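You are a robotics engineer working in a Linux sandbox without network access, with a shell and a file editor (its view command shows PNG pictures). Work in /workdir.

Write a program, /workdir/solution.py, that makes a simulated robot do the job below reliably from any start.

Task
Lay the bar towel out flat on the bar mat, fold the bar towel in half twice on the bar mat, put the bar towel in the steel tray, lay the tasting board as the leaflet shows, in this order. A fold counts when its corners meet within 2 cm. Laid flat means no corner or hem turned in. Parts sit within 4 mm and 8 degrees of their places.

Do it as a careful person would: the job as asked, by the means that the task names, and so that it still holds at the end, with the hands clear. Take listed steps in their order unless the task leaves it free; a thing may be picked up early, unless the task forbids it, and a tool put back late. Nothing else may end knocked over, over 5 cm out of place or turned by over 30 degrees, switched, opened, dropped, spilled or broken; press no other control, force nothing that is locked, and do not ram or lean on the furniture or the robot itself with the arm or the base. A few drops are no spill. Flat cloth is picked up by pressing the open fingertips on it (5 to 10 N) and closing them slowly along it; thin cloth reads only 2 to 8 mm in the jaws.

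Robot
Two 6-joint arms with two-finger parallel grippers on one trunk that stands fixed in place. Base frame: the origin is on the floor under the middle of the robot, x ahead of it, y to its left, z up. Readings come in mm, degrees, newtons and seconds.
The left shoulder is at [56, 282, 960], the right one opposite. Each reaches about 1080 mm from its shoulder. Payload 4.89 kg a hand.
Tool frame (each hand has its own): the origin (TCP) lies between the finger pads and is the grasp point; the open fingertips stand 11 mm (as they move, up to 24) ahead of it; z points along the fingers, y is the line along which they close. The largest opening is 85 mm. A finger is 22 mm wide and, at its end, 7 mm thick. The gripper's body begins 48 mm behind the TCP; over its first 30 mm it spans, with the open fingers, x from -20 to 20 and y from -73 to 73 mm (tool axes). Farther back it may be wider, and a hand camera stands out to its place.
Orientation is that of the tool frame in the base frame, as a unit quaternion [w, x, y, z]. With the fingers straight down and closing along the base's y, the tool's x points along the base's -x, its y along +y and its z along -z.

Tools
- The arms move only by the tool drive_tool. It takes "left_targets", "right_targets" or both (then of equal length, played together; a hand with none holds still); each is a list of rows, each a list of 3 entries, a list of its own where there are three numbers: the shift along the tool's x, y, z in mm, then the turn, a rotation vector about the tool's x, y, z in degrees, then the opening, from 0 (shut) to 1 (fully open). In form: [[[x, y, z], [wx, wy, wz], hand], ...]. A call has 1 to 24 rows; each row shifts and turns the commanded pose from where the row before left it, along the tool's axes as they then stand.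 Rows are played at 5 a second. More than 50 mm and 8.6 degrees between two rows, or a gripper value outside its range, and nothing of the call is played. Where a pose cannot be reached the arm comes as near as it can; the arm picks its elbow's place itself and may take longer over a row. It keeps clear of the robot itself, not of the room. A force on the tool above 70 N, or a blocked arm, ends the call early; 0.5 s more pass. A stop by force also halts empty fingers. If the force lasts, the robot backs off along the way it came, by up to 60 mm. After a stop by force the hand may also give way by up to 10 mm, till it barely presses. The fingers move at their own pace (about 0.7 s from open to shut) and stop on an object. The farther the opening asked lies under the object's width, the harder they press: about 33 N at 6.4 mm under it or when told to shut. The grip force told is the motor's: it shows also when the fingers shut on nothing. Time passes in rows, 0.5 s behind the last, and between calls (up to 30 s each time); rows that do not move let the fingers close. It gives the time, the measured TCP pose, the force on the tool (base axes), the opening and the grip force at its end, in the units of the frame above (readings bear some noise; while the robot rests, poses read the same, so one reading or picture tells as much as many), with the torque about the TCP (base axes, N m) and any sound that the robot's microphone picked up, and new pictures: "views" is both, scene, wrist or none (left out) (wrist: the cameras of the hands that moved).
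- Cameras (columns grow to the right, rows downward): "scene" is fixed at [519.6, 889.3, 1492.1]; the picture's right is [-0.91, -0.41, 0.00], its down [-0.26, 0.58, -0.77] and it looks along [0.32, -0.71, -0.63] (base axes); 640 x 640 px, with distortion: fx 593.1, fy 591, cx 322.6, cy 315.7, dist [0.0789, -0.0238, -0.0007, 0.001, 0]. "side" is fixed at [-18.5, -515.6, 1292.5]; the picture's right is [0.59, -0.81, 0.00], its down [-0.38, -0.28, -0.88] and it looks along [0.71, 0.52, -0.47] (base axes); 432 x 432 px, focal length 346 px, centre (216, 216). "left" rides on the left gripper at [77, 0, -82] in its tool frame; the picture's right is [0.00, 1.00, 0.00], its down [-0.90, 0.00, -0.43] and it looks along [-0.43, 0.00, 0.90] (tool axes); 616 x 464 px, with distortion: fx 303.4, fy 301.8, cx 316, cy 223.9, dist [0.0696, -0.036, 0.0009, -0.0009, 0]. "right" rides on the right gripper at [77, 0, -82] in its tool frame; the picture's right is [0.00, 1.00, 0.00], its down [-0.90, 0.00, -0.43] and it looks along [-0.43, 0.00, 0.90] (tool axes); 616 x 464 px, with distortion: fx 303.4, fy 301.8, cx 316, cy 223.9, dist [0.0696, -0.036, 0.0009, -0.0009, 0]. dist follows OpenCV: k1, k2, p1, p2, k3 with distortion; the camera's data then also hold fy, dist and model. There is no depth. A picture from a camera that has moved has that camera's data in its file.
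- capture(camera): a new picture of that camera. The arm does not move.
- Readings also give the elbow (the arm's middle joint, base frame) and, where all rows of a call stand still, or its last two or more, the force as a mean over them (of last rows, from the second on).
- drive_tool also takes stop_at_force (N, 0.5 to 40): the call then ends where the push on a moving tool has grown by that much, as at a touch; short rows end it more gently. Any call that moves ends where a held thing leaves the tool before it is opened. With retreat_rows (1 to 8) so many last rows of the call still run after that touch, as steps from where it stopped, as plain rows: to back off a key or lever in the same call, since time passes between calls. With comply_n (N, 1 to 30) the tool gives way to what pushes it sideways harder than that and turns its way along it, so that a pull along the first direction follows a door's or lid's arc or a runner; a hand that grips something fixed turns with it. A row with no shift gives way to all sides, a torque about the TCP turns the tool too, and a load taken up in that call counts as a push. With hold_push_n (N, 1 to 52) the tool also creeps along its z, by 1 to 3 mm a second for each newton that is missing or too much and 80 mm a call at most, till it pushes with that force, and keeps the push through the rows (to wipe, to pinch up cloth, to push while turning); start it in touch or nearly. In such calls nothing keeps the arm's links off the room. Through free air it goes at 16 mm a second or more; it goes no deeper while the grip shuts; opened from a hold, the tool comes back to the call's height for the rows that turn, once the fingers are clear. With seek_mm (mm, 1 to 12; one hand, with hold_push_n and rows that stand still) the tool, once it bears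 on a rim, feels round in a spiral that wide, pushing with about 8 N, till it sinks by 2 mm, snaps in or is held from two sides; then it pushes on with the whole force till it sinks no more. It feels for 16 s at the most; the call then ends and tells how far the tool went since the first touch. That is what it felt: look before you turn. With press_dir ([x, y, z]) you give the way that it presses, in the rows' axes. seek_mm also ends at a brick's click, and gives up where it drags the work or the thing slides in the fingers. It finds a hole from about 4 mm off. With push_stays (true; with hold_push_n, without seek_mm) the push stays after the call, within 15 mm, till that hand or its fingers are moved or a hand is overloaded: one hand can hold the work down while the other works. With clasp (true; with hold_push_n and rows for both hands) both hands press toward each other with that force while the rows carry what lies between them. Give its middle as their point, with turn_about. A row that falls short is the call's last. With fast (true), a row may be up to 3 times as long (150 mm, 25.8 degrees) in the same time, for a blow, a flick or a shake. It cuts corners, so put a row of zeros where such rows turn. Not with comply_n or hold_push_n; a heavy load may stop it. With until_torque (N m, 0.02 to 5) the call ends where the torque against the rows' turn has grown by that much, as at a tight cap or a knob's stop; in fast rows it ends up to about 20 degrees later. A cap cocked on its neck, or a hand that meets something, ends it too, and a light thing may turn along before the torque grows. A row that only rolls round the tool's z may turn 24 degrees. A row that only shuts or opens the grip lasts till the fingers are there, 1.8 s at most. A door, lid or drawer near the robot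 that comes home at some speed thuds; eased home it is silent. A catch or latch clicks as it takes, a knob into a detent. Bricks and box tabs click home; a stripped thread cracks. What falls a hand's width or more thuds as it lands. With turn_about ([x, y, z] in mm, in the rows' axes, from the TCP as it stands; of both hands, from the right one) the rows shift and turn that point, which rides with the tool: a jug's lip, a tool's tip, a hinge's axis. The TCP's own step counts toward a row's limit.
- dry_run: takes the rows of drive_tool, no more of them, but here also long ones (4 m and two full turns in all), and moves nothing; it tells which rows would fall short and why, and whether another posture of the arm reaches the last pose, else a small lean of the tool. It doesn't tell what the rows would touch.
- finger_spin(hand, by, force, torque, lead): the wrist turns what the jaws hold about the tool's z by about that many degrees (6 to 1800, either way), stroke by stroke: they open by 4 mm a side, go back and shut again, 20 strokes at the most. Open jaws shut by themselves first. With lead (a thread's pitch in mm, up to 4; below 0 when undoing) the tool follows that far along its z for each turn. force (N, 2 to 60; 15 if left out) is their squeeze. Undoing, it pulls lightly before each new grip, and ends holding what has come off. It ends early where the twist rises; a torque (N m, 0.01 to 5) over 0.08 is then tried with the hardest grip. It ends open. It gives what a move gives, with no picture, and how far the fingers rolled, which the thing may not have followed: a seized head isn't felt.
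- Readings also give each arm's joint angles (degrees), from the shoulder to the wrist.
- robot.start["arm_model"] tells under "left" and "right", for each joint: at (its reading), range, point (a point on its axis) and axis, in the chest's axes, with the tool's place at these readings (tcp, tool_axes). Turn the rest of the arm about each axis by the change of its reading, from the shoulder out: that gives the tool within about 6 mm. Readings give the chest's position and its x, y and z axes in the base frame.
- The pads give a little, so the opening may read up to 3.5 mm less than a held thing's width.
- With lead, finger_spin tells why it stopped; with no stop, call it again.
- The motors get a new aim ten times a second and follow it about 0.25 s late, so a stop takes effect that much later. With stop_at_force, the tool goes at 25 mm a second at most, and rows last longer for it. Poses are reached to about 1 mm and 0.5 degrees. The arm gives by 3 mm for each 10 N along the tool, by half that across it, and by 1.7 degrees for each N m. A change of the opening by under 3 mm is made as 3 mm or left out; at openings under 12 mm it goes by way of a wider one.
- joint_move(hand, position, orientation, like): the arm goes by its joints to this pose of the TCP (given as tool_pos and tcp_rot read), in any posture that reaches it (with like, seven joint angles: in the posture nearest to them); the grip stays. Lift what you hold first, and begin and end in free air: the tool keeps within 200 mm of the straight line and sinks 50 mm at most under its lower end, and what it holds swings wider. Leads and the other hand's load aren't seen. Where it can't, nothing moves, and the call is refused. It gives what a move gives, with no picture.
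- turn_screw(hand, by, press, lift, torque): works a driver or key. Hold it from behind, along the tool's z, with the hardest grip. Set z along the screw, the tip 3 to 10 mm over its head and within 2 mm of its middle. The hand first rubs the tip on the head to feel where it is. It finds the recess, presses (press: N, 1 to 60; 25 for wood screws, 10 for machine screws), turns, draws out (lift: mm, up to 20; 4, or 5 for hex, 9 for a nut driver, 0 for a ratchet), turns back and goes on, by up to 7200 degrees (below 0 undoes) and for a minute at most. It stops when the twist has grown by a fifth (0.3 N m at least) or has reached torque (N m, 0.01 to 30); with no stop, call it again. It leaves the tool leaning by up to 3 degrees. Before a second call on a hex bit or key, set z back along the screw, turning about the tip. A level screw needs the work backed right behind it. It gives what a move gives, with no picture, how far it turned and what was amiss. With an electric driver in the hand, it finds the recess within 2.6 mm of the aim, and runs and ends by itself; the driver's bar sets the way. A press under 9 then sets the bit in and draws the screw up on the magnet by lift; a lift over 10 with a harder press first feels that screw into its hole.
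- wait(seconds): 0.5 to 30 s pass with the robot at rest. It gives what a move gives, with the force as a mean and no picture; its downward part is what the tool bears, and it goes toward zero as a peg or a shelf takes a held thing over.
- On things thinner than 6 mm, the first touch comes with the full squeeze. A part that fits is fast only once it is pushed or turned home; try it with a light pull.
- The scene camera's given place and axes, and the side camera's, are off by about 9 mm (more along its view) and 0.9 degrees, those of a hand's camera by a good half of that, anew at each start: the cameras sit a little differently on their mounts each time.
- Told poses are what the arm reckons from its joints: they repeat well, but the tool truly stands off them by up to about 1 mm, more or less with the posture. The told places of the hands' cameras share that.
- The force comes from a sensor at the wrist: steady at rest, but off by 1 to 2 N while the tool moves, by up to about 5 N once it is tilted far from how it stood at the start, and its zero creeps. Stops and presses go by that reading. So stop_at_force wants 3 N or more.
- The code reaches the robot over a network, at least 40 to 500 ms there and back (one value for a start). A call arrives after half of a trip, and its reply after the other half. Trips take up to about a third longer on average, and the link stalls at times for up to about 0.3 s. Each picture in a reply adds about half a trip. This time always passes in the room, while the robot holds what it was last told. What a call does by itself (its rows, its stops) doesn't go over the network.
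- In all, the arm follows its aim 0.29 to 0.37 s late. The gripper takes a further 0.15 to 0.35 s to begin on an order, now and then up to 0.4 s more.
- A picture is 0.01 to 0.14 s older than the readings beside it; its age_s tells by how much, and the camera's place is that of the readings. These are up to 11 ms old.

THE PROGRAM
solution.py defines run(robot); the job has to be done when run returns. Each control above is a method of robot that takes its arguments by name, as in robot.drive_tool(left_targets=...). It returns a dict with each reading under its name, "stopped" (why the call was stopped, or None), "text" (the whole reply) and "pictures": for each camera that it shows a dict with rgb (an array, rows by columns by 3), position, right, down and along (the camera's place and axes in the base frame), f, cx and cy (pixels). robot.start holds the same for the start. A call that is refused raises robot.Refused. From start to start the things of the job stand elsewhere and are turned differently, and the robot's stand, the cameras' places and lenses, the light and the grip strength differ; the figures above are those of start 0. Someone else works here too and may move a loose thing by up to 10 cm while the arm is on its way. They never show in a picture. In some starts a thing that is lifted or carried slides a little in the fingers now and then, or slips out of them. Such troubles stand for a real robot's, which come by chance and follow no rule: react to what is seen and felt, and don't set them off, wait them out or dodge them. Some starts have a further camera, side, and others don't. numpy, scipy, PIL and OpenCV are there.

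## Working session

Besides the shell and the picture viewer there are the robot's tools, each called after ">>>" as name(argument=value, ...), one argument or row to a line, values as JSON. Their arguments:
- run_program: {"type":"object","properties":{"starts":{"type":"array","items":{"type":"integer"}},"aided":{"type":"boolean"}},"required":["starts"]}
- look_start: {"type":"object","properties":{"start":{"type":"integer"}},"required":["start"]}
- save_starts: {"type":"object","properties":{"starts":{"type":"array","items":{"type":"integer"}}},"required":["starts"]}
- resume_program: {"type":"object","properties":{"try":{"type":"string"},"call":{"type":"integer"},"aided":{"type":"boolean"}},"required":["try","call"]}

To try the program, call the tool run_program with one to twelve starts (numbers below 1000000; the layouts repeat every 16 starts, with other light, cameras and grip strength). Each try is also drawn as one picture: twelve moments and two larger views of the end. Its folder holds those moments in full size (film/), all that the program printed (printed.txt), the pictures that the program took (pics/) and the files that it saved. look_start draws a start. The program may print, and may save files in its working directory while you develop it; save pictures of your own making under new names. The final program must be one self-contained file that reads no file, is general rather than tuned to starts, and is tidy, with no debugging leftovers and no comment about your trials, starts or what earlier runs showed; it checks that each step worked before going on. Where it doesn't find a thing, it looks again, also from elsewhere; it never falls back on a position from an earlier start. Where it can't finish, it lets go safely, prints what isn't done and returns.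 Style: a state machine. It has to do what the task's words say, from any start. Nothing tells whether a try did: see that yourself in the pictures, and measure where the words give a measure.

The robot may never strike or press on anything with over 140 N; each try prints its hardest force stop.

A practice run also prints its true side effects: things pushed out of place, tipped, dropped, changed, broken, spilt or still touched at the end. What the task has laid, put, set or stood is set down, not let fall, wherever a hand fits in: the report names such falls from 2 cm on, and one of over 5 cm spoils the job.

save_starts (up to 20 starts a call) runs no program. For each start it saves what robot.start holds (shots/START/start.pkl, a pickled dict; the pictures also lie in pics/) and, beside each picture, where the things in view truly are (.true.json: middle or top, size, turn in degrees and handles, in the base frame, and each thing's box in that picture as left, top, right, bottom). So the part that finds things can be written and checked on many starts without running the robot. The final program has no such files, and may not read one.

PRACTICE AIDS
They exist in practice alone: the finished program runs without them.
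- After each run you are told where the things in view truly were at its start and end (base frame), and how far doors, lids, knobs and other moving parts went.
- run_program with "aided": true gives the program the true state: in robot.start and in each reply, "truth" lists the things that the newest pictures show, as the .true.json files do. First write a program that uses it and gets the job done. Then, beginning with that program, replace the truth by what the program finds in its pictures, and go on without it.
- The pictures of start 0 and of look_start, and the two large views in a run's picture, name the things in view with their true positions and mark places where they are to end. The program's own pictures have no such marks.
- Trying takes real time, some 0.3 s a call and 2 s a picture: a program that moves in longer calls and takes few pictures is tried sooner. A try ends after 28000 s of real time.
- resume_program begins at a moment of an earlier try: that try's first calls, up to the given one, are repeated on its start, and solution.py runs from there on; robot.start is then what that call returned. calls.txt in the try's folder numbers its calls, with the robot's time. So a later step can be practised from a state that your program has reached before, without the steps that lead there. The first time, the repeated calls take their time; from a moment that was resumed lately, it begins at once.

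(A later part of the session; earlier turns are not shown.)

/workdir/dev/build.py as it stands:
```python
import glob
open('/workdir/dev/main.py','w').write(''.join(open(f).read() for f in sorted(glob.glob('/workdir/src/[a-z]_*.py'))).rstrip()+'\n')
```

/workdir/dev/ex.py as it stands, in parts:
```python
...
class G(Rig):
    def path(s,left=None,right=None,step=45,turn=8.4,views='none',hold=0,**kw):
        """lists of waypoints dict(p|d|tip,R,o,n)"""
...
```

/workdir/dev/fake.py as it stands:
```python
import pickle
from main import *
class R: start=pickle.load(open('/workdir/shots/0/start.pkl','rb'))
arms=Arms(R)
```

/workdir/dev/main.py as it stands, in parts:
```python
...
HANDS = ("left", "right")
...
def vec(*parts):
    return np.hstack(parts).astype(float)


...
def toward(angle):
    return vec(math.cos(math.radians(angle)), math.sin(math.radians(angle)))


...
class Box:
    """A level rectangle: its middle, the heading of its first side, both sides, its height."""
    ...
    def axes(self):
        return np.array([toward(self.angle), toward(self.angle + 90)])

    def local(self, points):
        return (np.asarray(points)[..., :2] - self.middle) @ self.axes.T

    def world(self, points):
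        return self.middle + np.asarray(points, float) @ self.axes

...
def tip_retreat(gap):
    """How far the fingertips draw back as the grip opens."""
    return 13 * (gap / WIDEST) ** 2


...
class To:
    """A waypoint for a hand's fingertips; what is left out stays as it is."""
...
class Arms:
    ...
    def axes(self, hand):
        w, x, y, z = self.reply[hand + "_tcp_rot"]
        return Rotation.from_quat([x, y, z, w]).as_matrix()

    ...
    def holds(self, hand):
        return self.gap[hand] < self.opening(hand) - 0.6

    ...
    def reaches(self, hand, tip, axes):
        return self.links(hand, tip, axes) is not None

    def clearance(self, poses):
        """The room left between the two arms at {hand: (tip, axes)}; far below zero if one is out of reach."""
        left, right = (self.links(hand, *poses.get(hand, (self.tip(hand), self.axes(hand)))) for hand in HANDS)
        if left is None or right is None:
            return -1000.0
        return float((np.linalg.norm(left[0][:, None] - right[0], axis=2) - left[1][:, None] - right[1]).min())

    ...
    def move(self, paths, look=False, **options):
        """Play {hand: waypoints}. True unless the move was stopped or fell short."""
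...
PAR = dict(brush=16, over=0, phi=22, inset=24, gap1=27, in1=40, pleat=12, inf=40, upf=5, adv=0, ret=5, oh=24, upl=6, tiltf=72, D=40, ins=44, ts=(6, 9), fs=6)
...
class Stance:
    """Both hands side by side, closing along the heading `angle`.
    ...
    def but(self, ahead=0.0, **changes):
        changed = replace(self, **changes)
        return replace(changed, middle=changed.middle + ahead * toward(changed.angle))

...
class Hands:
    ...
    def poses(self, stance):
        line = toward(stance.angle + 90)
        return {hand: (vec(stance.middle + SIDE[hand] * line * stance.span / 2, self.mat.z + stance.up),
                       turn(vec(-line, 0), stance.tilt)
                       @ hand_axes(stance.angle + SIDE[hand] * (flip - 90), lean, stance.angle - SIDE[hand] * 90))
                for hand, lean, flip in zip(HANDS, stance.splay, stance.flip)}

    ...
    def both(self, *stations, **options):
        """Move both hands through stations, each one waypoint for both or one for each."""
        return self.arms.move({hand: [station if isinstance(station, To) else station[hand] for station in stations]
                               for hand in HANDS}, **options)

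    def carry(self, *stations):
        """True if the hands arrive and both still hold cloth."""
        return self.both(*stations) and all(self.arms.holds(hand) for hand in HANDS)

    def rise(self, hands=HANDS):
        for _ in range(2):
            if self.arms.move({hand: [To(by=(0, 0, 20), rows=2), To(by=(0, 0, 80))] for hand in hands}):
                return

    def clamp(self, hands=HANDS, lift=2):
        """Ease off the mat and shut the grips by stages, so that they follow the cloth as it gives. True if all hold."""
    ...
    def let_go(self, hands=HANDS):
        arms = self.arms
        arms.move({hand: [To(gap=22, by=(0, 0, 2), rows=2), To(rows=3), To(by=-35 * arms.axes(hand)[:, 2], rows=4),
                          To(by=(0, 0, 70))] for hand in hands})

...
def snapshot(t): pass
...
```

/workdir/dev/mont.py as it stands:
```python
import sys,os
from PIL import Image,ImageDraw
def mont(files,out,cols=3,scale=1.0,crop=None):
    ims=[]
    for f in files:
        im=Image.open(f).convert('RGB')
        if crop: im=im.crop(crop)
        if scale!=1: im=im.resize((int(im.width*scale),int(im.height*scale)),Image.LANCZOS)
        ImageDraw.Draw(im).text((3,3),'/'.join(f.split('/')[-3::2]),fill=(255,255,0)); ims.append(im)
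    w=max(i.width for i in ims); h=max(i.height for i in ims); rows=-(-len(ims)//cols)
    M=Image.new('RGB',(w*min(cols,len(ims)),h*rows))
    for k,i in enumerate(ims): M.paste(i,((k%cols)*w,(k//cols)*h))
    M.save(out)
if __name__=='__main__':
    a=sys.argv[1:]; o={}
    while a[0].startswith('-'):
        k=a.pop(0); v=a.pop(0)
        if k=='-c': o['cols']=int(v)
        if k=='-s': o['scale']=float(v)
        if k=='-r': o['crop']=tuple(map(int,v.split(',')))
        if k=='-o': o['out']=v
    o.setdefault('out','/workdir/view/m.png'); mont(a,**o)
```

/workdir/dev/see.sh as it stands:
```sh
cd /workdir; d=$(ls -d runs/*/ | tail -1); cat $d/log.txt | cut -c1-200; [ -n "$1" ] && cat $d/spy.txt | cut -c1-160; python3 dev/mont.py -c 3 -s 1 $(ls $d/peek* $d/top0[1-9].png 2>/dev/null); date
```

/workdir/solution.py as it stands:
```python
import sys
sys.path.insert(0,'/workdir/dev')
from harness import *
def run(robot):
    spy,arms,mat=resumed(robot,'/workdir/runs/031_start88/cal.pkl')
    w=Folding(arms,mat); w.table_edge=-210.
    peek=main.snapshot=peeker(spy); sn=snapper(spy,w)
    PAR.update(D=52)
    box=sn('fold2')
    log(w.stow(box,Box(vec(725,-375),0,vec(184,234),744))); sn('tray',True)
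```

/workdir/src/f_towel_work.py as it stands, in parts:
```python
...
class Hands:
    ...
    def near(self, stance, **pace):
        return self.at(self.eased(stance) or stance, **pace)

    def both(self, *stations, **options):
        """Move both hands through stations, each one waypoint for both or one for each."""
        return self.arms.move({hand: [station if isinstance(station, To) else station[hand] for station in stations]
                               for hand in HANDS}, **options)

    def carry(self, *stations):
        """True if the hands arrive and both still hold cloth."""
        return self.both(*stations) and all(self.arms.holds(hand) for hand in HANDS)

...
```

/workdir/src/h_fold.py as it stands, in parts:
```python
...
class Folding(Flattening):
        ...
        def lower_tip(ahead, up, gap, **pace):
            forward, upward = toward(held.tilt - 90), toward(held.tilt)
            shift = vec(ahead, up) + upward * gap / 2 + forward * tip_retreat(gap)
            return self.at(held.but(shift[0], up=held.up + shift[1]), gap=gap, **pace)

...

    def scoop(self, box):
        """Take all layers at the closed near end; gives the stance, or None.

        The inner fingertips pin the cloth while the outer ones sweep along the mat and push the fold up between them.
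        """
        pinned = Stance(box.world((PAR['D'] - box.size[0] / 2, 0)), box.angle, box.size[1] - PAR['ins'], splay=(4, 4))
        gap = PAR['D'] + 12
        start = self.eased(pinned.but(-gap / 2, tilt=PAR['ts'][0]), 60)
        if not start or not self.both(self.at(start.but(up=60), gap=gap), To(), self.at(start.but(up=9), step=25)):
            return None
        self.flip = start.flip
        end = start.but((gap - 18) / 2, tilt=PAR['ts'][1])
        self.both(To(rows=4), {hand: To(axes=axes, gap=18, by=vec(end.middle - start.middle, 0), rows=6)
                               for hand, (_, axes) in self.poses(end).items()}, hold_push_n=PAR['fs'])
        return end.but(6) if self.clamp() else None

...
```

View /workdir/view/m.png

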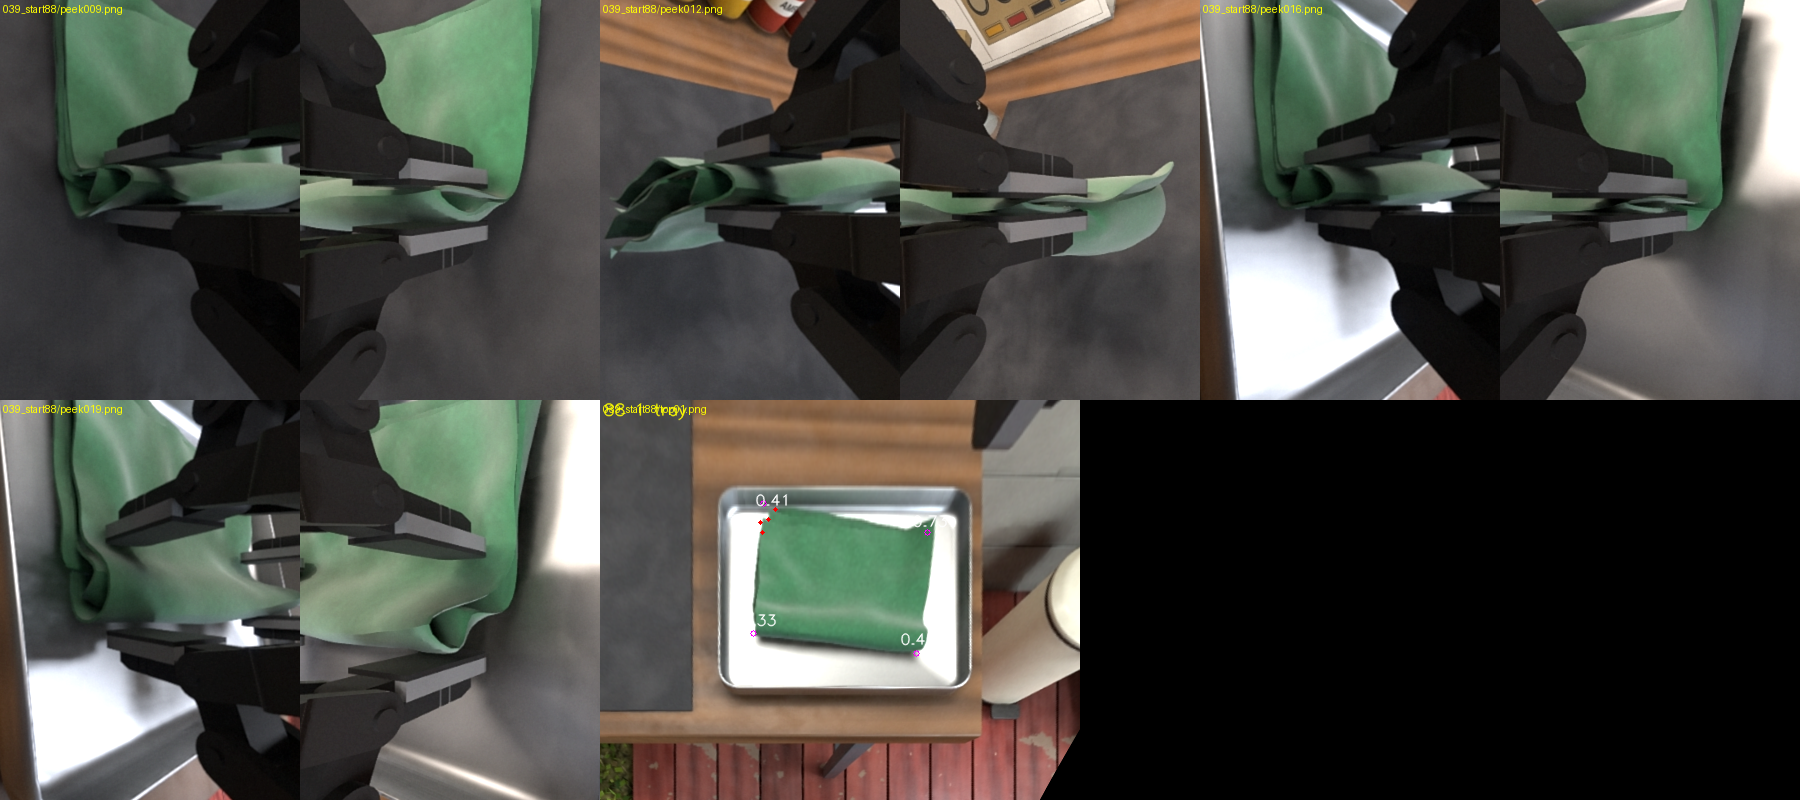

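```bash
cd /workdir; python3 - <<'E'
p='src/h_fold.py'; s=open(p).read()
a=s.index("    def scoop")
s=s[:a]+'''    def lower_tip(self, stance, gap, **pace):
        """Waypoints that put the pads' ends of the lower, open fingers where the stance has the shut fingertips."""
        shift = toward(stance.tilt) * gap / 2 + toward(stance.tilt - 90) * tip_retreat(gap)
        return self.at(stance.but(shift[0], up=stance.up + shift[1]), gap=gap, **pace)

    def take_fold(self, box):
        """Take all layers at the closed near end; True if both hands hold.

        The right hand gathers the closed corner and lifts it, so that the left one gets a finger under the fold.
        """
        arms = self.arms
        fold = Stance(box.world((-box.size[0] / 2, 0)), box.angle, box.size[1] - PAR['ins'], splay=(7, 7))
        gap = PAR['D'] + 12
        start = fold.but(PAR['D'] - gap / 2, tilt=PAR['ts'][0])
        end = start.but((gap - 18) / 2, tilt=PAR['ts'][1])
        under = fold.but(PAR['deep'], up=9, tilt=PAR['tilt4'])
        beside = under.but(span=under.span - 2 * PAR['slide'])
        self.flip = fold.flip
        if not arms.move({"left": self.lower_tip(beside.but(-90, up=80), 40)["left"],
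                          "right": [self.at(start.but(up=60), gap=gap)["right"], To(), self.at(start.but(up=9), step=25)["right"]]}):
            return False
        arms.move({"right": [To(rows=4), To(axes=self.poses(end)["right"][1], gap=18, by=vec(end.middle - start.middle, 0), rows=6)]},
                  hold_push_n=PAR['fs'])
        if not self.clamp(["right"]):
            return False
        arms.move({"right": self.at(end.but(PAR['fwd'], up=PAR['lift']), step=12)["right"],
                   "left": self.lower_tip(beside.but(-PAR['deep'] - 20), 40)["left"]})
        snapshot(None)
        arms.move({"left": [self.lower_tip(beside, 40, step=10)["left"], self.lower_tip(under, 40, step=10)["left"], To()]})
        snapshot(None)
        arms.move({"left": [self.lower_tip(under, 14, rows=4)["left"], To()]})
        return self.clamp(["left"], lift=0) and arms.holds("right")

    def stow(self, box, tray):
        """Take the folded towel by its closed end and draw it over the far rim into the tray."""
        arms = self.arms
        held = self.take_fold(box)
        snapshot(None)
        if not held:
            self.let_go()
            return False
        floor = tray.z - self.mat.z
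        fold = Stance(tray.world((-box.size[0] / 2, 0)), tray.angle, box.size[1] - PAR['ins'] - 2, floor, (12, 4))
        rim, hang = tray.size[0] / 2 + box.size[0] / 2, box.size[0]

        def at(stance, tilt, step):
            """The fold lies at the stance; the left hand holds it deeper than the right one."""
            deep = toward(tilt - 90) * (PAR['deep'] - 10)
            return {"left": self.at(stance.but(deep[0], up=stance.up + deep[1], tilt=tilt), step=step)["left"],
                    "right": self.at(stance.but(tilt=min(tilt, 20)), step=step)["right"]}

        lifted = fold.but(middle=box.middle, angle=box.angle, up=hang + 45)
        laid = self.carry(at(lifted, 40, 15))
        snapshot(None)
        laid = self.carry(at(fold.but(rim + 25, up=floor + hang + 45, splay=(25, 4)), 50, 30), To(rows=2),
                          at(fold.but(rim + 20, up=floor + hang + 15, splay=(25, 4)), 50, 15),
                          at(fold.but(rim - 25, up=floor + hang - 22, splay=(20, 4)), 45, 12),
                          at(fold.but(35, up=floor + 45), 40, 15), at(fold.but(6, up=floor + 26), PAR['tilt5'], 10))
        snapshot(None)
        self.both(To(gap=26, rows=3), To(rows=3),
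                  {"left": To(by=vec(-tray.axes[0] * 22, 22), step=8), "right": To(by=vec(-tray.axes[0] * 5, 22), step=8)})
        snapshot(None)
        self.rise()
        return laid


'''
open(p,'w').write(s)
E
python3 dev/build.py; sed -i 's/D=52/D=28,deep=30,tilt4=58,slide=50,fwd=5,lift=55,tilt5=35/' solution.py
cat > /tmp/k.py <<'E'
import sys; sys.path.insert(0,'/workdir/dev')
from fake import *
mat=Box(vec(800,-10),0,vec(370,430),744); w=Folding(arms,mat)
for x,up,sp,t in ((842,176,25,50),(837,146,25,50),(792,109,20,45),(695,45,12,40)):
    d=toward(t-90)*20
    P={'left':w.poses(Stance(vec(x+d[0],-375),0,122,up+d[1],(sp,4),t))['left'],'right':w.poses(Stance(vec(x,-375),0,122,up,(sp,4),20))['right']}
    print(x,[arms.reaches(h,*P[h]) for h in HANDS],arms.clearance(P))
P={'left':w.poses(Stance(vec(736,-21),0,24,26,(7,7),58))['left'],'right':w.poses(Stance(vec(720,-21),0,124,55,(7,7),9))['right']}
print(arms.clearance(P))
E
python3 /tmp/k.py
```

```text
842 [True, True] 79.62847568420472
837 [True, True] 79.62847568420472
792 [True, True] 77.96575291898665
695 [True, True] 59.090964995977544
31.70964541456884
```

>>> resume_program(
  try="035_start88",
  call=98,
  aided=true,
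)

```text
start 88: the program ran to its end; ended at 342 s after 30 calls; force stops 0; side effects: none; picture: runs/040_start88/film.png
truly, at the start (base frame, mm): bar towel middle [945.0, -341.0, 761.0], its own corners [[885.0, -362.0, 741.0], [950.0, -431.0, 759.0], [985.0, -422.0, 744.0], [872.0, -274.0, 741.0]], 20% lying open; bar mat top [800.0, -10.0, 744.0], turned -90.0 degrees; towel tray top [725.0, -375.0, 744.0], turned -90.0 degrees; yellow taster glass middle [902.0, 334.0, 776.0], turned -111.0 degrees; yellow name block middle [793.0, 395.0, 756.0], turned -84.0 degrees; red taster glass middle [935.0, 518.0, 776.0], turned -68.0 degrees; red name block middle [787.0, 236.0, 756.0], turned -101.0 degrees; black taster glass middle [944.0, 226.0, 776.0], turned -124.0 degrees; black name block middle [898.0, 432.0, 756.0], turned -110.0 degrees; blue taster glass middle [967.0, 418.0, 776.0], turned -104.0 degrees; blue name block middle [838.0, 288.0, 756.0], turned -87.0 degrees; tasting board middle [705.0, 370.0, 755.0], turned -90.0 degrees; steel tray middle [725.0, -375.0, 751.0], turned -90.0 degrees
truly, at the end (base frame, mm): bar towel middle [792.0, -370.0, 760.0], its own corners [[887.0, -392.0, 741.0], [887.0, -377.0, 749.0], [873.0, -306.0, 741.0], [821.0, -287.0, 764.0]], 29% lying open; bar mat top [800.0, -10.0, 744.0], turned -90.0 degrees; towel tray top [725.0, -375.0, 744.0], turned -90.0 degrees; yellow taster glass middle [902.0, 334.0, 776.0], turned -111.0 degrees; yellow name block middle [793.0, 395.0, 756.0], turned -84.0 degrees; red taster glass middle [935.0, 518.0, 776.0], turned -68.0 degrees; red name block middle [787.0, 236.0, 756.0], turned -101.0 degrees; black taster glass middle [944.0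, 226.0, 776.0], turned -124.0 degrees; black name block middle [898.0, 432.0, 756.0], turned -110.0 degrees; blue taster glass middle [967.0, 418.0, 776.0], turned -104.0 degrees; blue name block middle [838.0, 288.0, 756.0], turned -87.0 degrees; steel tray middle [725.0, -375.0, 751.0], turned -90.0 degrees; tasting board middle [705.0, 370.0, 755.0], turned -90.0 degrees
```

```bash
bash /workdir/dev/see.sh 1
```

```text
== 0 fold2 t293 #1 real8 (822 62 746) (825 62 753) (821 60 760) (820 62 745) open 0.27 top 760
[762. -21.] -0.1 [131. 168.] 1.0 [134. 170.] SPREAD 5 15
303s #4 grip 16.6 o 40.3 6.4
305s #5 grip 15.7 o 40.3 5.9
307s #6 grip 27.7 o 40.3 4.8
peek (816 62 746) (816 52 755) (810 51 760) (813 63 745) open 0.24 top 811
peek (816 61 746) (816 49 753) (809 49 760) (813 63 745) open 0.19 top 808
317s #14 grip 27.7 o 3.6 3.1
peek (819 63 746) (819 52 749) (819 57 757) (813 63 745) open 0.2 top 805
peek (786 -1 745) (790 -1 755) (810 61 814) (775 63 811) open 0.12 top 930
peek (884 -390 741) (883 -373 749) (861 -306 746) (826 -300 762) open 0.19 top 860
   !! 23 right hand out of reach, approached as far as the arm can: row 1 (row 1: the arm can't take that pose from this posture; short by 0.0 mm and 4.0 degrees)
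peek (887 -392 741) (887 -377 749) (873 -306 741) (821 -287 764) open 0.29 top 794
False
== 1 tray t342 #30 real188 (887 -392 741) (887 -377 749) (873 -306 741) (821 -287 764) open 0.29 top 794
[ 798. -361.] -12.0 [135. 185.] 0.5 [164. 199.] SPREAD 124 126
1 293.1 drive_tool l [ 720.  129. 1137.] o84.8 g0 f[-0. -0.  0.] r [ 720. -151. 1137.] o85.1 g0 f[-0.  0. -0.] 
2 297.8 drive_tool l [629.  -6. 853.] o40.3 g0 f[-1.  0.  1.] r [702. -87. 776.] o39.5 g0 f[-1. -0. -0.] 
3 300.5 drive_tool l [629.  -6. 853.] o40.3 g0 f[-1.  0.  0.] r [711. -86. 771.] o18.8 g3 f[-7.  1.  6.] 
4 303.0 drive_tool l [629.  -6. 853.] o40.3 g0 f[-1. -0.  0.] r [712. -86. 774.] o6.4 g17 f[-4.  0.  6.] 
5 304.9 drive_tool l [629.  -6. 853.] o40.3 g0 f[-1.  0.  0.] r [712. -87. 774.] o5.9 g16 f[-4.  0.  4.] 
6 307.3 drive_tool l [629.  -6. 853.] o40.3 g0 f[-1. -0.  0.] r [713. -86. 777.] o4.8 g28 f[-2. -0.  4.] 
7 308.8 drive_tool l [670.  -6. 780.] o40.3 g0 f[-1. -1.  1.] r [717. -87. 821.] o4.5 g28 f[-1.  0. -0.] 
10 312.1 drive_tool l [715.  32. 783.] o40.3 g1 f[ -9. -29.   3.] r [718. -77. 821.] o3.9 g28 f[ 7. 27. -4.] 
13 314.2 drive_tool l [711.  42. 774.] o14.0 g2 f[ -7. -33.   9.] r [716. -75. 819.] o3.1 g28 f[ 6. 31. -9.] 
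14 317.1 drive_tool l [712.  42. 774.] o3.6 g28 f[ -6. -32.   9.] r [716. -75. 818.] o3.1 g28 f[ 5. 31. -9.] 
17 320.5 drive_tool l [760.  43. 920.] o3.6 g28 f[ -7. -33.   4.] r [755. -79. 944.] o3.1 g28 f[ 6. 33. -4.] 
20 326.4 drive_tool l [ 787. -304.  843.] o3.1 g28 f[-10. -32.   7.] r [ 771. -440.  879.] o2.0 g28 f[ 9. 32. -6.] 
23 330.5 drive_tool l [ 794. -290.  838.] o8.7 g0 f[-0. -1.  0.] r [ 774. -426.  875.] o8.1 g0 f[-1.  0.  0.] 
26 332.4 drive_tool l [ 795. -290.  936.] o26.0 g0 f[-1. -1. -1.] r [ 768. -452.  982.] o26.0 g0 f[-1.  0. -0.] 
27 333.9 drive_tool l [ 795. -290. 1037.] o26.0 g0 f[ 0. -1. -0.] r [ 769. -452. 1082.] o26.0 g0 f[-1.  0. -0.] 
28 337.4 drive_tool l [ 600.  101. 1023.] o26.0 g0 f[-0. -0. -0.] r [ 769. -452. 1082.] o26.0 g0 f[-0.  0.  0.] 
29 340.5 drive_tool l [ 600.  100. 1023.] o26.0 g0 f[ 0. -1.  0.] r [ 590. -315.  998.] o85.1 g0 f[-0.  0. -0.] 
30 342.0 drive_tool l [ 600.  100. 1023.] o26.0 g0 f[ 0. -1.  0.] r [ 590. -436.  997.] o85.1 g0 f[-1.  1. -0.] 
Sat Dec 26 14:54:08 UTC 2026
```

View /workdir/view/m.png

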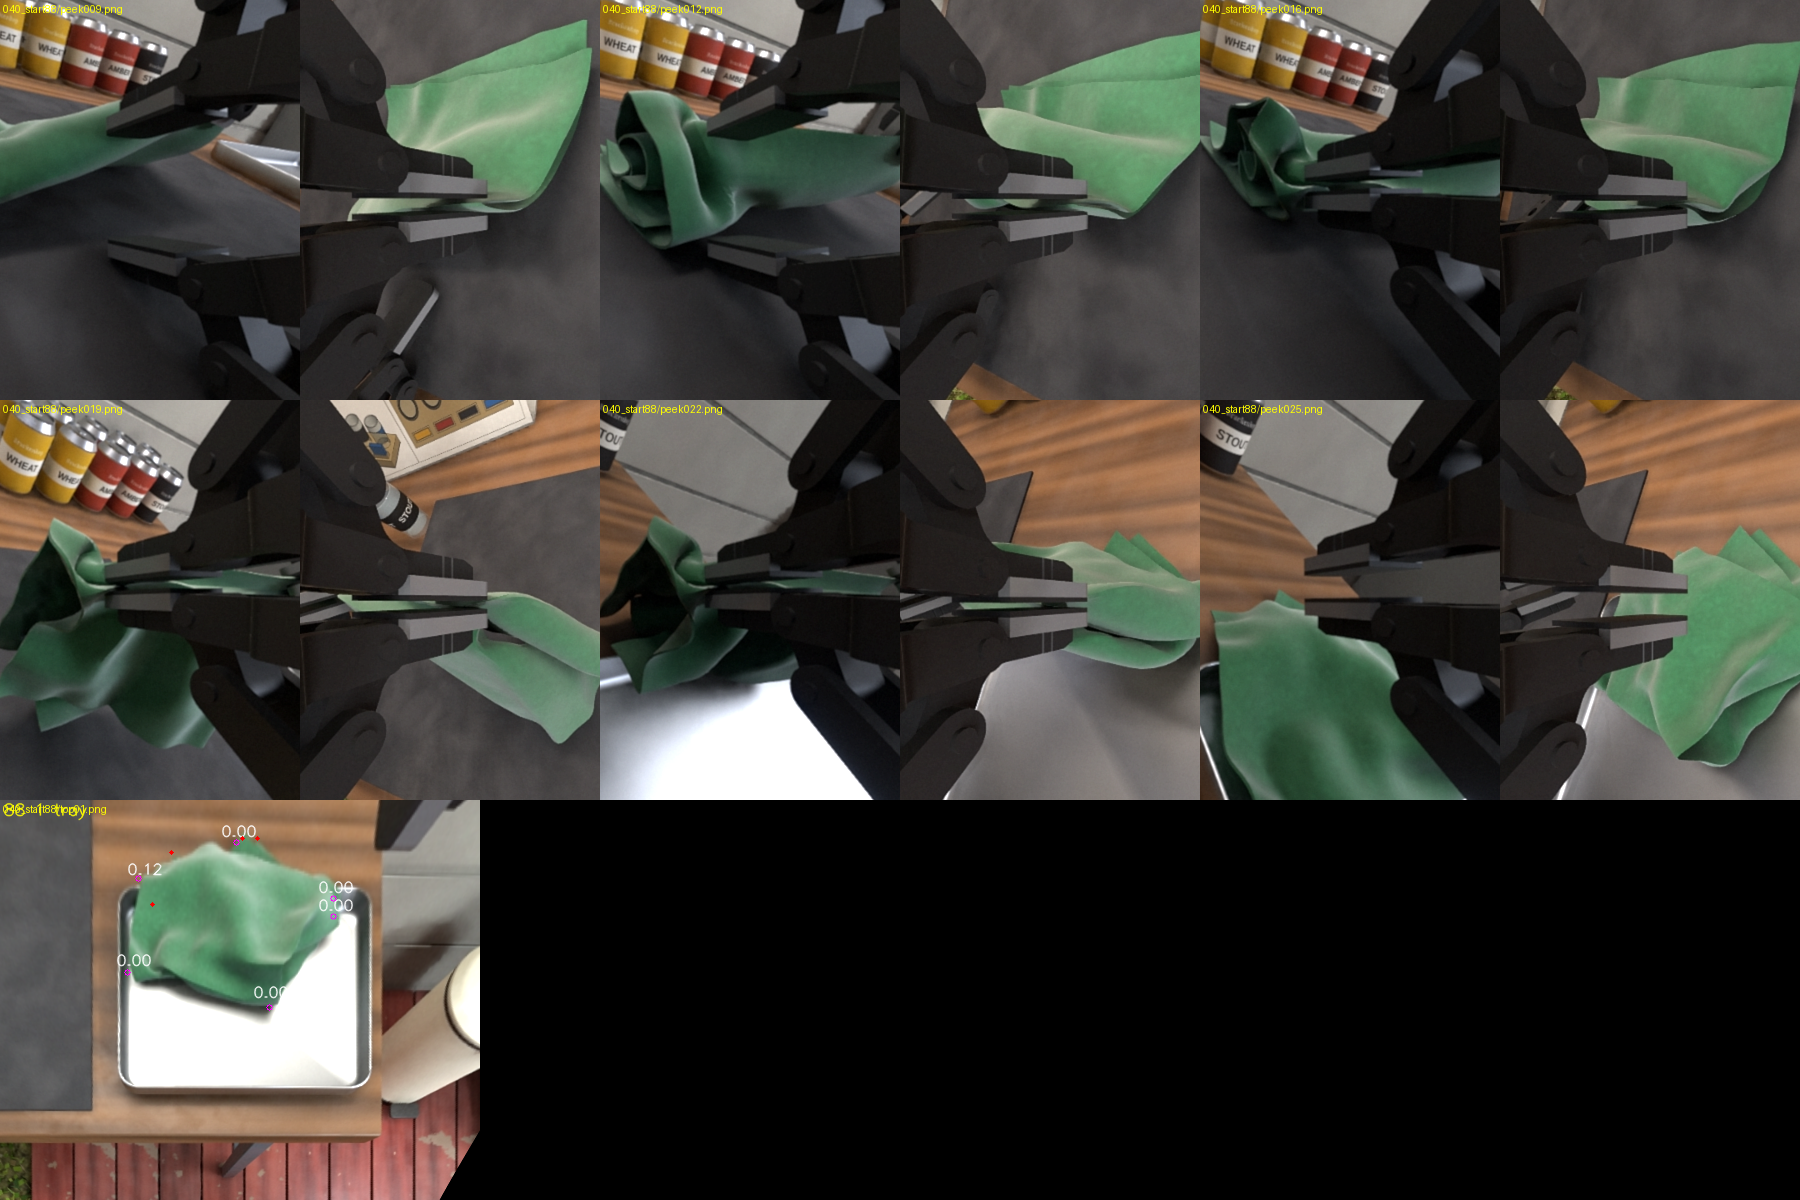

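```bash
cd /workdir; python3 - <<'E'
p='src/h_fold.py'; s=open(p).read()
s=s.replace("up=80), 40)","up=80), 80)").replace("- 20), 40)","- 20), 80)").replace("(beside, 40,","(beside, 80,").replace("(under, 40,","(under, 80,")
s=s.replace('''[self.lower_tip(under, 14, rows=4)["left"], To()]''','''[self.lower_tip(under, 50, rows=3)["left"], self.lower_tip(under, 14, rows=4)["left"], To()]''')
open(p,'w').write(s)
E
python3 dev/build.py; sed -i 's/slide=50,fwd=5,lift=55/slide=35,fwd=10,lift=48/' solution.py
```

```text
(no output)
```

>>> resume_program(
  try="035_start88",
  call=98,
  aided=true,
)

```text
start 88: the program ran to its end; ended at 338 s after 28 calls; force stops 0; side effects: none; picture: runs/041_start88/film.png
truly, at the start (base frame, mm): bar towel middle [945.0, -341.0, 761.0], its own corners [[885.0, -362.0, 741.0], [950.0, -431.0, 759.0], [985.0, -422.0, 744.0], [872.0, -274.0, 741.0]], 20% lying open; bar mat top [800.0, -10.0, 744.0], turned -90.0 degrees; towel tray top [725.0, -375.0, 744.0], turned -90.0 degrees; yellow taster glass middle [902.0, 334.0, 776.0], turned -111.0 degrees; yellow name block middle [793.0, 395.0, 756.0], turned -84.0 degrees; red taster glass middle [935.0, 518.0, 776.0], turned -68.0 degrees; red name block middle [787.0, 236.0, 756.0], turned -101.0 degrees; black taster glass middle [944.0, 226.0, 776.0], turned -124.0 degrees; black name block middle [898.0, 432.0, 756.0], turned -110.0 degrees; blue taster glass middle [967.0, 418.0, 776.0], turned -104.0 degrees; blue name block middle [838.0, 288.0, 756.0], turned -87.0 degrees; tasting board middle [705.0, 370.0, 755.0], turned -90.0 degrees; steel tray middle [725.0, -375.0, 751.0], turned -90.0 degrees
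truly, at the end (base frame, mm): bar towel middle [706.0, -370.0, 748.0], its own corners [[762.0, -282.0, 747.0], [766.0, -296.0, 755.0], [756.0, -296.0, 763.0], [755.0, -279.0, 745.0]], 27% lying open; bar mat top [800.0, -10.0, 744.0], turned -90.0 degrees; towel tray top [725.0, -375.0, 744.0], turned -90.0 degrees; yellow taster glass middle [902.0, 334.0, 776.0], turned -111.0 degrees; yellow name block middle [793.0, 395.0, 756.0], turned -84.0 degrees; red taster glass middle [935.0, 518.0, 776.0], turned -68.0 degrees; red name block middle [787.0, 236.0, 756.0], turned -101.0 degrees; black taster glass middle [944.0, 226.0, 776.0], turned -124.0 degrees; black name block middle [898.0, 432.0, 756.0], turned -110.0 degrees; blue taster glass middle [967.0, 418.0, 776.0], turned -104.0 degrees; blue name block middle [838.0, 288.0, 756.0], turned -87.0 degrees; steel tray middle [725.0, -375.0, 751.0], turned -90.0 degrees; tasting board middle [705.0, 370.0, 755.0], turned -90.0 degrees
```

```bash
bash /workdir/dev/see.sh 1
```

```text
== 0 fold2 t293 #1 real8 (822 62 746) (825 62 753) (821 60 760) (820 62 745) open 0.27 top 760
[762. -21.] -0.1 [131. 168.] 1.0 [134. 170.] SPREAD 5 15
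303s #4 grip 19.3 o 82.0 5.9
peek (819 62 746) (820 57 755) (815 56 760) (817 63 745) open 0.23 top 803
peek (820 61 746) (821 57 755) (815 55 760) (817 63 745) open 0.23 top 803
312s #12 grip 18.8 o 5.6 5.3
peek (819 61 746) (820 56 755) (814 55 761) (817 63 745) open 0.23 top 803
peek (798 66 822) (812 51 822) (812 53 833) (791 65 825) open 0.1 top 934
peek (760 -282 747) (764 -296 756) (755 -295 762) (753 -279 745) open 0.24 top 785
peek (762 -282 747) (766 -296 756) (756 -297 763) (755 -279 745) open 0.26 top 774
True
== 1 tray t338 #28 real187 (762 -282 747) (766 -296 755) (756 -296 763) (755 -279 745) open 0.27 top 763
[ 712. -375.] 6.6 [130. 171.] 0.82 [137. 179.] SPREAD 20 25
1 293.1 drive_tool l [ 720.  129. 1137.] o84.8 g0 f[ 0. -0. -0.] r [ 720. -151. 1137.] o85.1 g0 f[-0.  0. -0.] 
2 297.8 drive_tool l [647.   8. 864.] o82.0 g0 f[-2.  0.  0.] r [702. -87. 777.] o40.0 g0 f[-1.  0. -0.] 
3 300.5 drive_tool l [646.   8. 865.] o82.0 g0 f[-1. -0.  0.] r [712. -86. 771.] o18.8 g3 f[-8.  0.  7.] 
4 303.0 drive_tool l [647.   8. 865.] o82.0 g0 f[-1. -0.  0.] r [712. -86. 774.] o5.9 g19 f[-4. -0.  6.] 
5 304.5 drive_tool l [688.   9. 793.] o82.0 g0 f[-1. -0.  0.] r [723. -86. 813.] o5.3 g17 f[-0.  0. -0.] 
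8 307.6 drive_tool l [738.  44. 794.] o82.0 g0 f[-1. -0.  0.] r [723. -86. 813.] o5.3 g17 f[-1.  0. -0.] 
11 310.3 drive_tool l [711.  44. 771.] o14.0 g0 f[-1.  0.  0.] r [723. -86. 813.] o5.3 g17 f[-1.  0. -1.] 
12 312.4 drive_tool l [711.  44. 771.] o5.6 g19 f[-0. -0.  0.] r [723. -86. 813.] o5.3 g17 f[-1.  0. -0.] 
15 315.8 drive_tool l [760.  44. 923.] o5.3 g18 f[ 0. -0. -1.] r [754. -84. 942.] o5.3 g17 f[-1.  0. -0.] 
18 321.7 drive_tool l [ 778. -306.  847.] o5.3 g19 f[-0. -1. -0.] r [ 772. -437.  867.] o5.3 g17 f[-1.  1.  0.] 
19 324.6 drive_tool l [ 664. -309.  773.] o5.3 g19 f[ 1. -0.  2.] r [ 657. -437.  790.] o4.8 g17 f[-0.  1.  0.] 
22 328.3 drive_tool l [ 642. -309.  795.] o26.0 g0 f[ 0. -1. -1.] r [ 652. -437.  813.] o26.0 g0 f[-0.  0. -0.] 
25 330.2 drive_tool l [ 642. -309.  894.] o26.0 g0 f[-0. -0. -1.] r [ 652. -437.  913.] o26.0 g0 f[-1. -0.  0.] 
26 333.3 drive_tool l [ 600.  100. 1025.] o26.0 g0 f[-0. -1. -0.] r [ 653. -436.  913.] o26.0 g0 f[-1. -0.  1.] 
27 336.4 drive_tool l [ 600.  100. 1025.] o26.0 g0 f[ 0. -1.  1.] r [ 590. -315.  998.] o85.1 g0 f[-1. -0. -0.] 
28 338.0 drive_tool l [ 600.  100. 1025.] o26.0 g0 f[-0. -1.  0.] r [ 590. -435.  998.] o85.1 g0 f[-1.  0.  0.] 
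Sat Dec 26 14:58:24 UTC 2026
```

View /workdir/view/m.png

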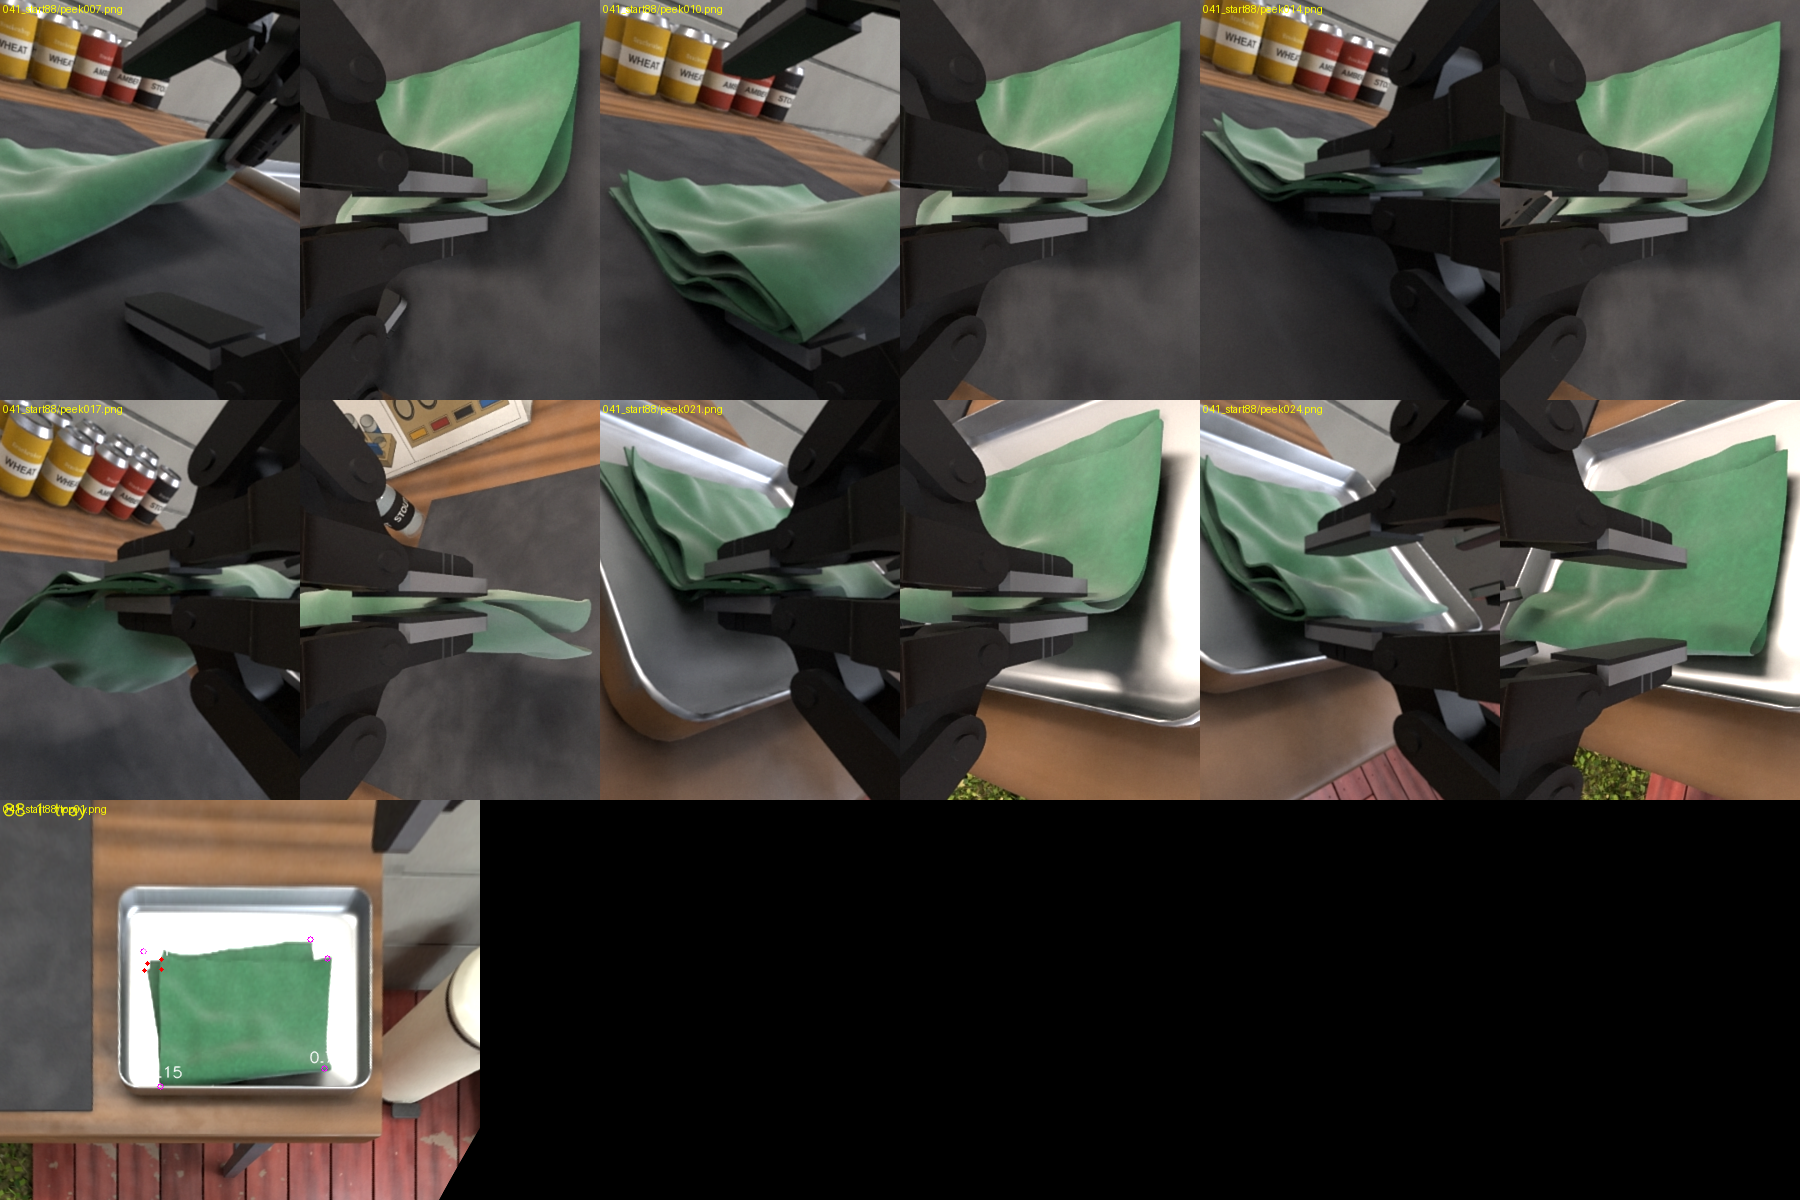

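```bash
cd /workdir; python3 - <<'E'
p='src/h_fold.py'; s=open(p).read()
a=s.index("    def take_fold")
s=s[:a]+'''    def gather_fold(self, fold):
        """Raise the middle of the fold with the right hand: its inner fingertip pins, the outer one pushes up a loop."""
        gap = PAR['D'] + 12
        start = fold.but(PAR['D'] - gap / 2, span=PAR['mid'], tilt=PAR['ts'][0], splay=(0, PAR['sp']))
        end = start.but((gap - 18) / 2, tilt=PAR['ts'][1])
        if not self.one("right", self.at(start.but(up=60), gap=gap), To(), self.at(start.but(up=9), step=25)):
            return False
        self.one("right", To(rows=4), To(axes=self.poses(end)["right"][1], gap=18, by=vec(end.middle - start.middle, 0), rows=6),
                 hold_push_n=PAR['fs'])
        return self.clamp(["right"]) and self.one("right", self.at(end.but(PAR['fwd'], up=PAR['lift']), step=12))

    def take_under(self, hand, held, slide):
        """Slide a lower finger under the raised fold, then outward along it, and shut that grip. True if it holds."""
        beside = held.but(span=held.span - 2 * slide)
        ready = beside.but(-PAR['deep'] - 25)
        ok = (self.one(hand, self.lower_tip(ready.but(-20, up=70), 80), self.lower_tip(ready, 80, step=20), To(),
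                         self.lower_tip(beside, 80, step=10), self.lower_tip(held, 80, step=10), To()))
        snapshot(None)
        return (ok and self.one(hand, self.lower_tip(held, 50, rows=3), self.lower_tip(held, 14, rows=4), To())
                and self.clamp([hand], lift=0))

    def take_fold(self, box):
        """Take all layers by their faces at the closed near end; gives the stance, or None."""
        fold = Stance(box.world((-box.size[0] / 2, 0)), box.angle, box.size[1] - PAR['ins'], splay=(7, 7))
        held = fold.but(PAR['deep'], up=9, tilt=PAR['tilt4'])
        self.flip = held.flip
        self.one("left", self.at(held.but(-110, up=120, span=held.span + 60)))
        if not (self.gather_fold(fold) and self.take_under("left", held, 0)):
            return None
        self.one("right", To(gap=28, rows=3), To(rows=2), To(by=(0, 0, 60), step=15))
        snapshot(None)
        self.both({"left": self.at(held.but(PAR['fwd2'], up=PAR['lift2']), step=10)["left"],
                   "right": self.at(held.but(-80, up=130, tilt=30, span=held.span + 30))["right"]})
        return held if self.take_under("right", held, PAR['slide']) else None

    def stow(self, box, tray):
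        """Take the folded towel by its closed end and draw it over the far rim into the tray."""
        held = self.take_fold(box)
        snapshot(None)
        if not held:
            self.let_go()
            return False
        floor, hang = tray.z - self.mat.z, box.size[0] - PAR['deep']
        end = Stance(tray.world((box.size[0] / 2 - hang + 6, 0)), tray.angle, held.span - 1, floor + 9, (10, 5), PAR['tilt5'])
        rim = end.but(tray.size[0] / 2 - tray.local(end.middle)[0], splay=(22, 4), tilt=50)
        laid = self.carry(self.at(held.but(20, up=45, span=end.span), step=12), self.at(held.but(65, up=hang + 50, tilt=45, span=end.span), step=15),
                          self.near(rim.but(45, up=floor + hang + 50), step=30), To(rows=2),
                          self.near(rim.but(40, up=floor + hang + 20), step=15),
                          self.near(rim.but(-5, up=floor + hang - 16), step=12),
                          self.near(end.but(28, up=floor + 28), step=15), self.near(end, step=10))
        snapshot(None)
        self.both(To(gap=26, rows=3), To(rows=3), To(by=vec(-tray.axes[0] * 25, 25), step=8))
        self.rise()
        return laid


'''
open(p,'w').write(s)
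p='src/f_towel_work.py'; s=open(p).read()
a=s.index("    def both"); b=s.index("    def carry")
s=s[:a]+'''    def both(self, *stations, hands=HANDS, **options):
        """Move both hands through stations, each one waypoint for both or one for each."""
        return self.arms.move({hand: [station if isinstance(station, To) else station[hand] for station in stations]
                               for hand in hands}, **options)

    def one(self, hand, *stations, **options):
        return self.both(*stations, hands=[hand], **options)

'''+s[b:]
open(p,'w').write(s)
E
python3 dev/build.py; sed -i 's/PAR.update(.*/PAR.update(D=24,deep=30,tilt4=58,slide=30,fwd=8,lift=36,tilt5=38,mid=24,sp=10,fwd2=12,lift2=48)/' solution.py
cat > /tmp/k.py <<'E'
import sys; sys.path.insert(0,'/workdir/dev')
from fake import *
mat=Box(vec(800,-10),0,vec(370,430),744); w=Folding(arms,mat)
for sp in (4,10,15):
  for x,up in ((760,44),(700,44),(680,105)):
    P={'left':w.poses(Stance(vec(x,-21),0,124,up,(7,7),58))['left'],'right':w.poses(Stance(vec(720,-21),0,24,36,(0,sp),9))['right']}
    print(sp,arms.clearance(P))
P={'left':w.poses(Stance(vec(738,-21),0,124,48,(7,7),58))['left'],'right':w.poses(Stance(vec(760,-21),0,64,44,(7,7),58))['right']}
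print(arms.clearance(P))
E
python3 /tmp/k.py
```

```text
4 14.852516513492219
4 29.67646622601282
4 26.97445072390707
10 24.293762128230938
10 33.07139547199077
10 37.153625498545324
15 31.51574092225887
15 33.07139547199077
15 45.50744962401764
22.459945017847602
```

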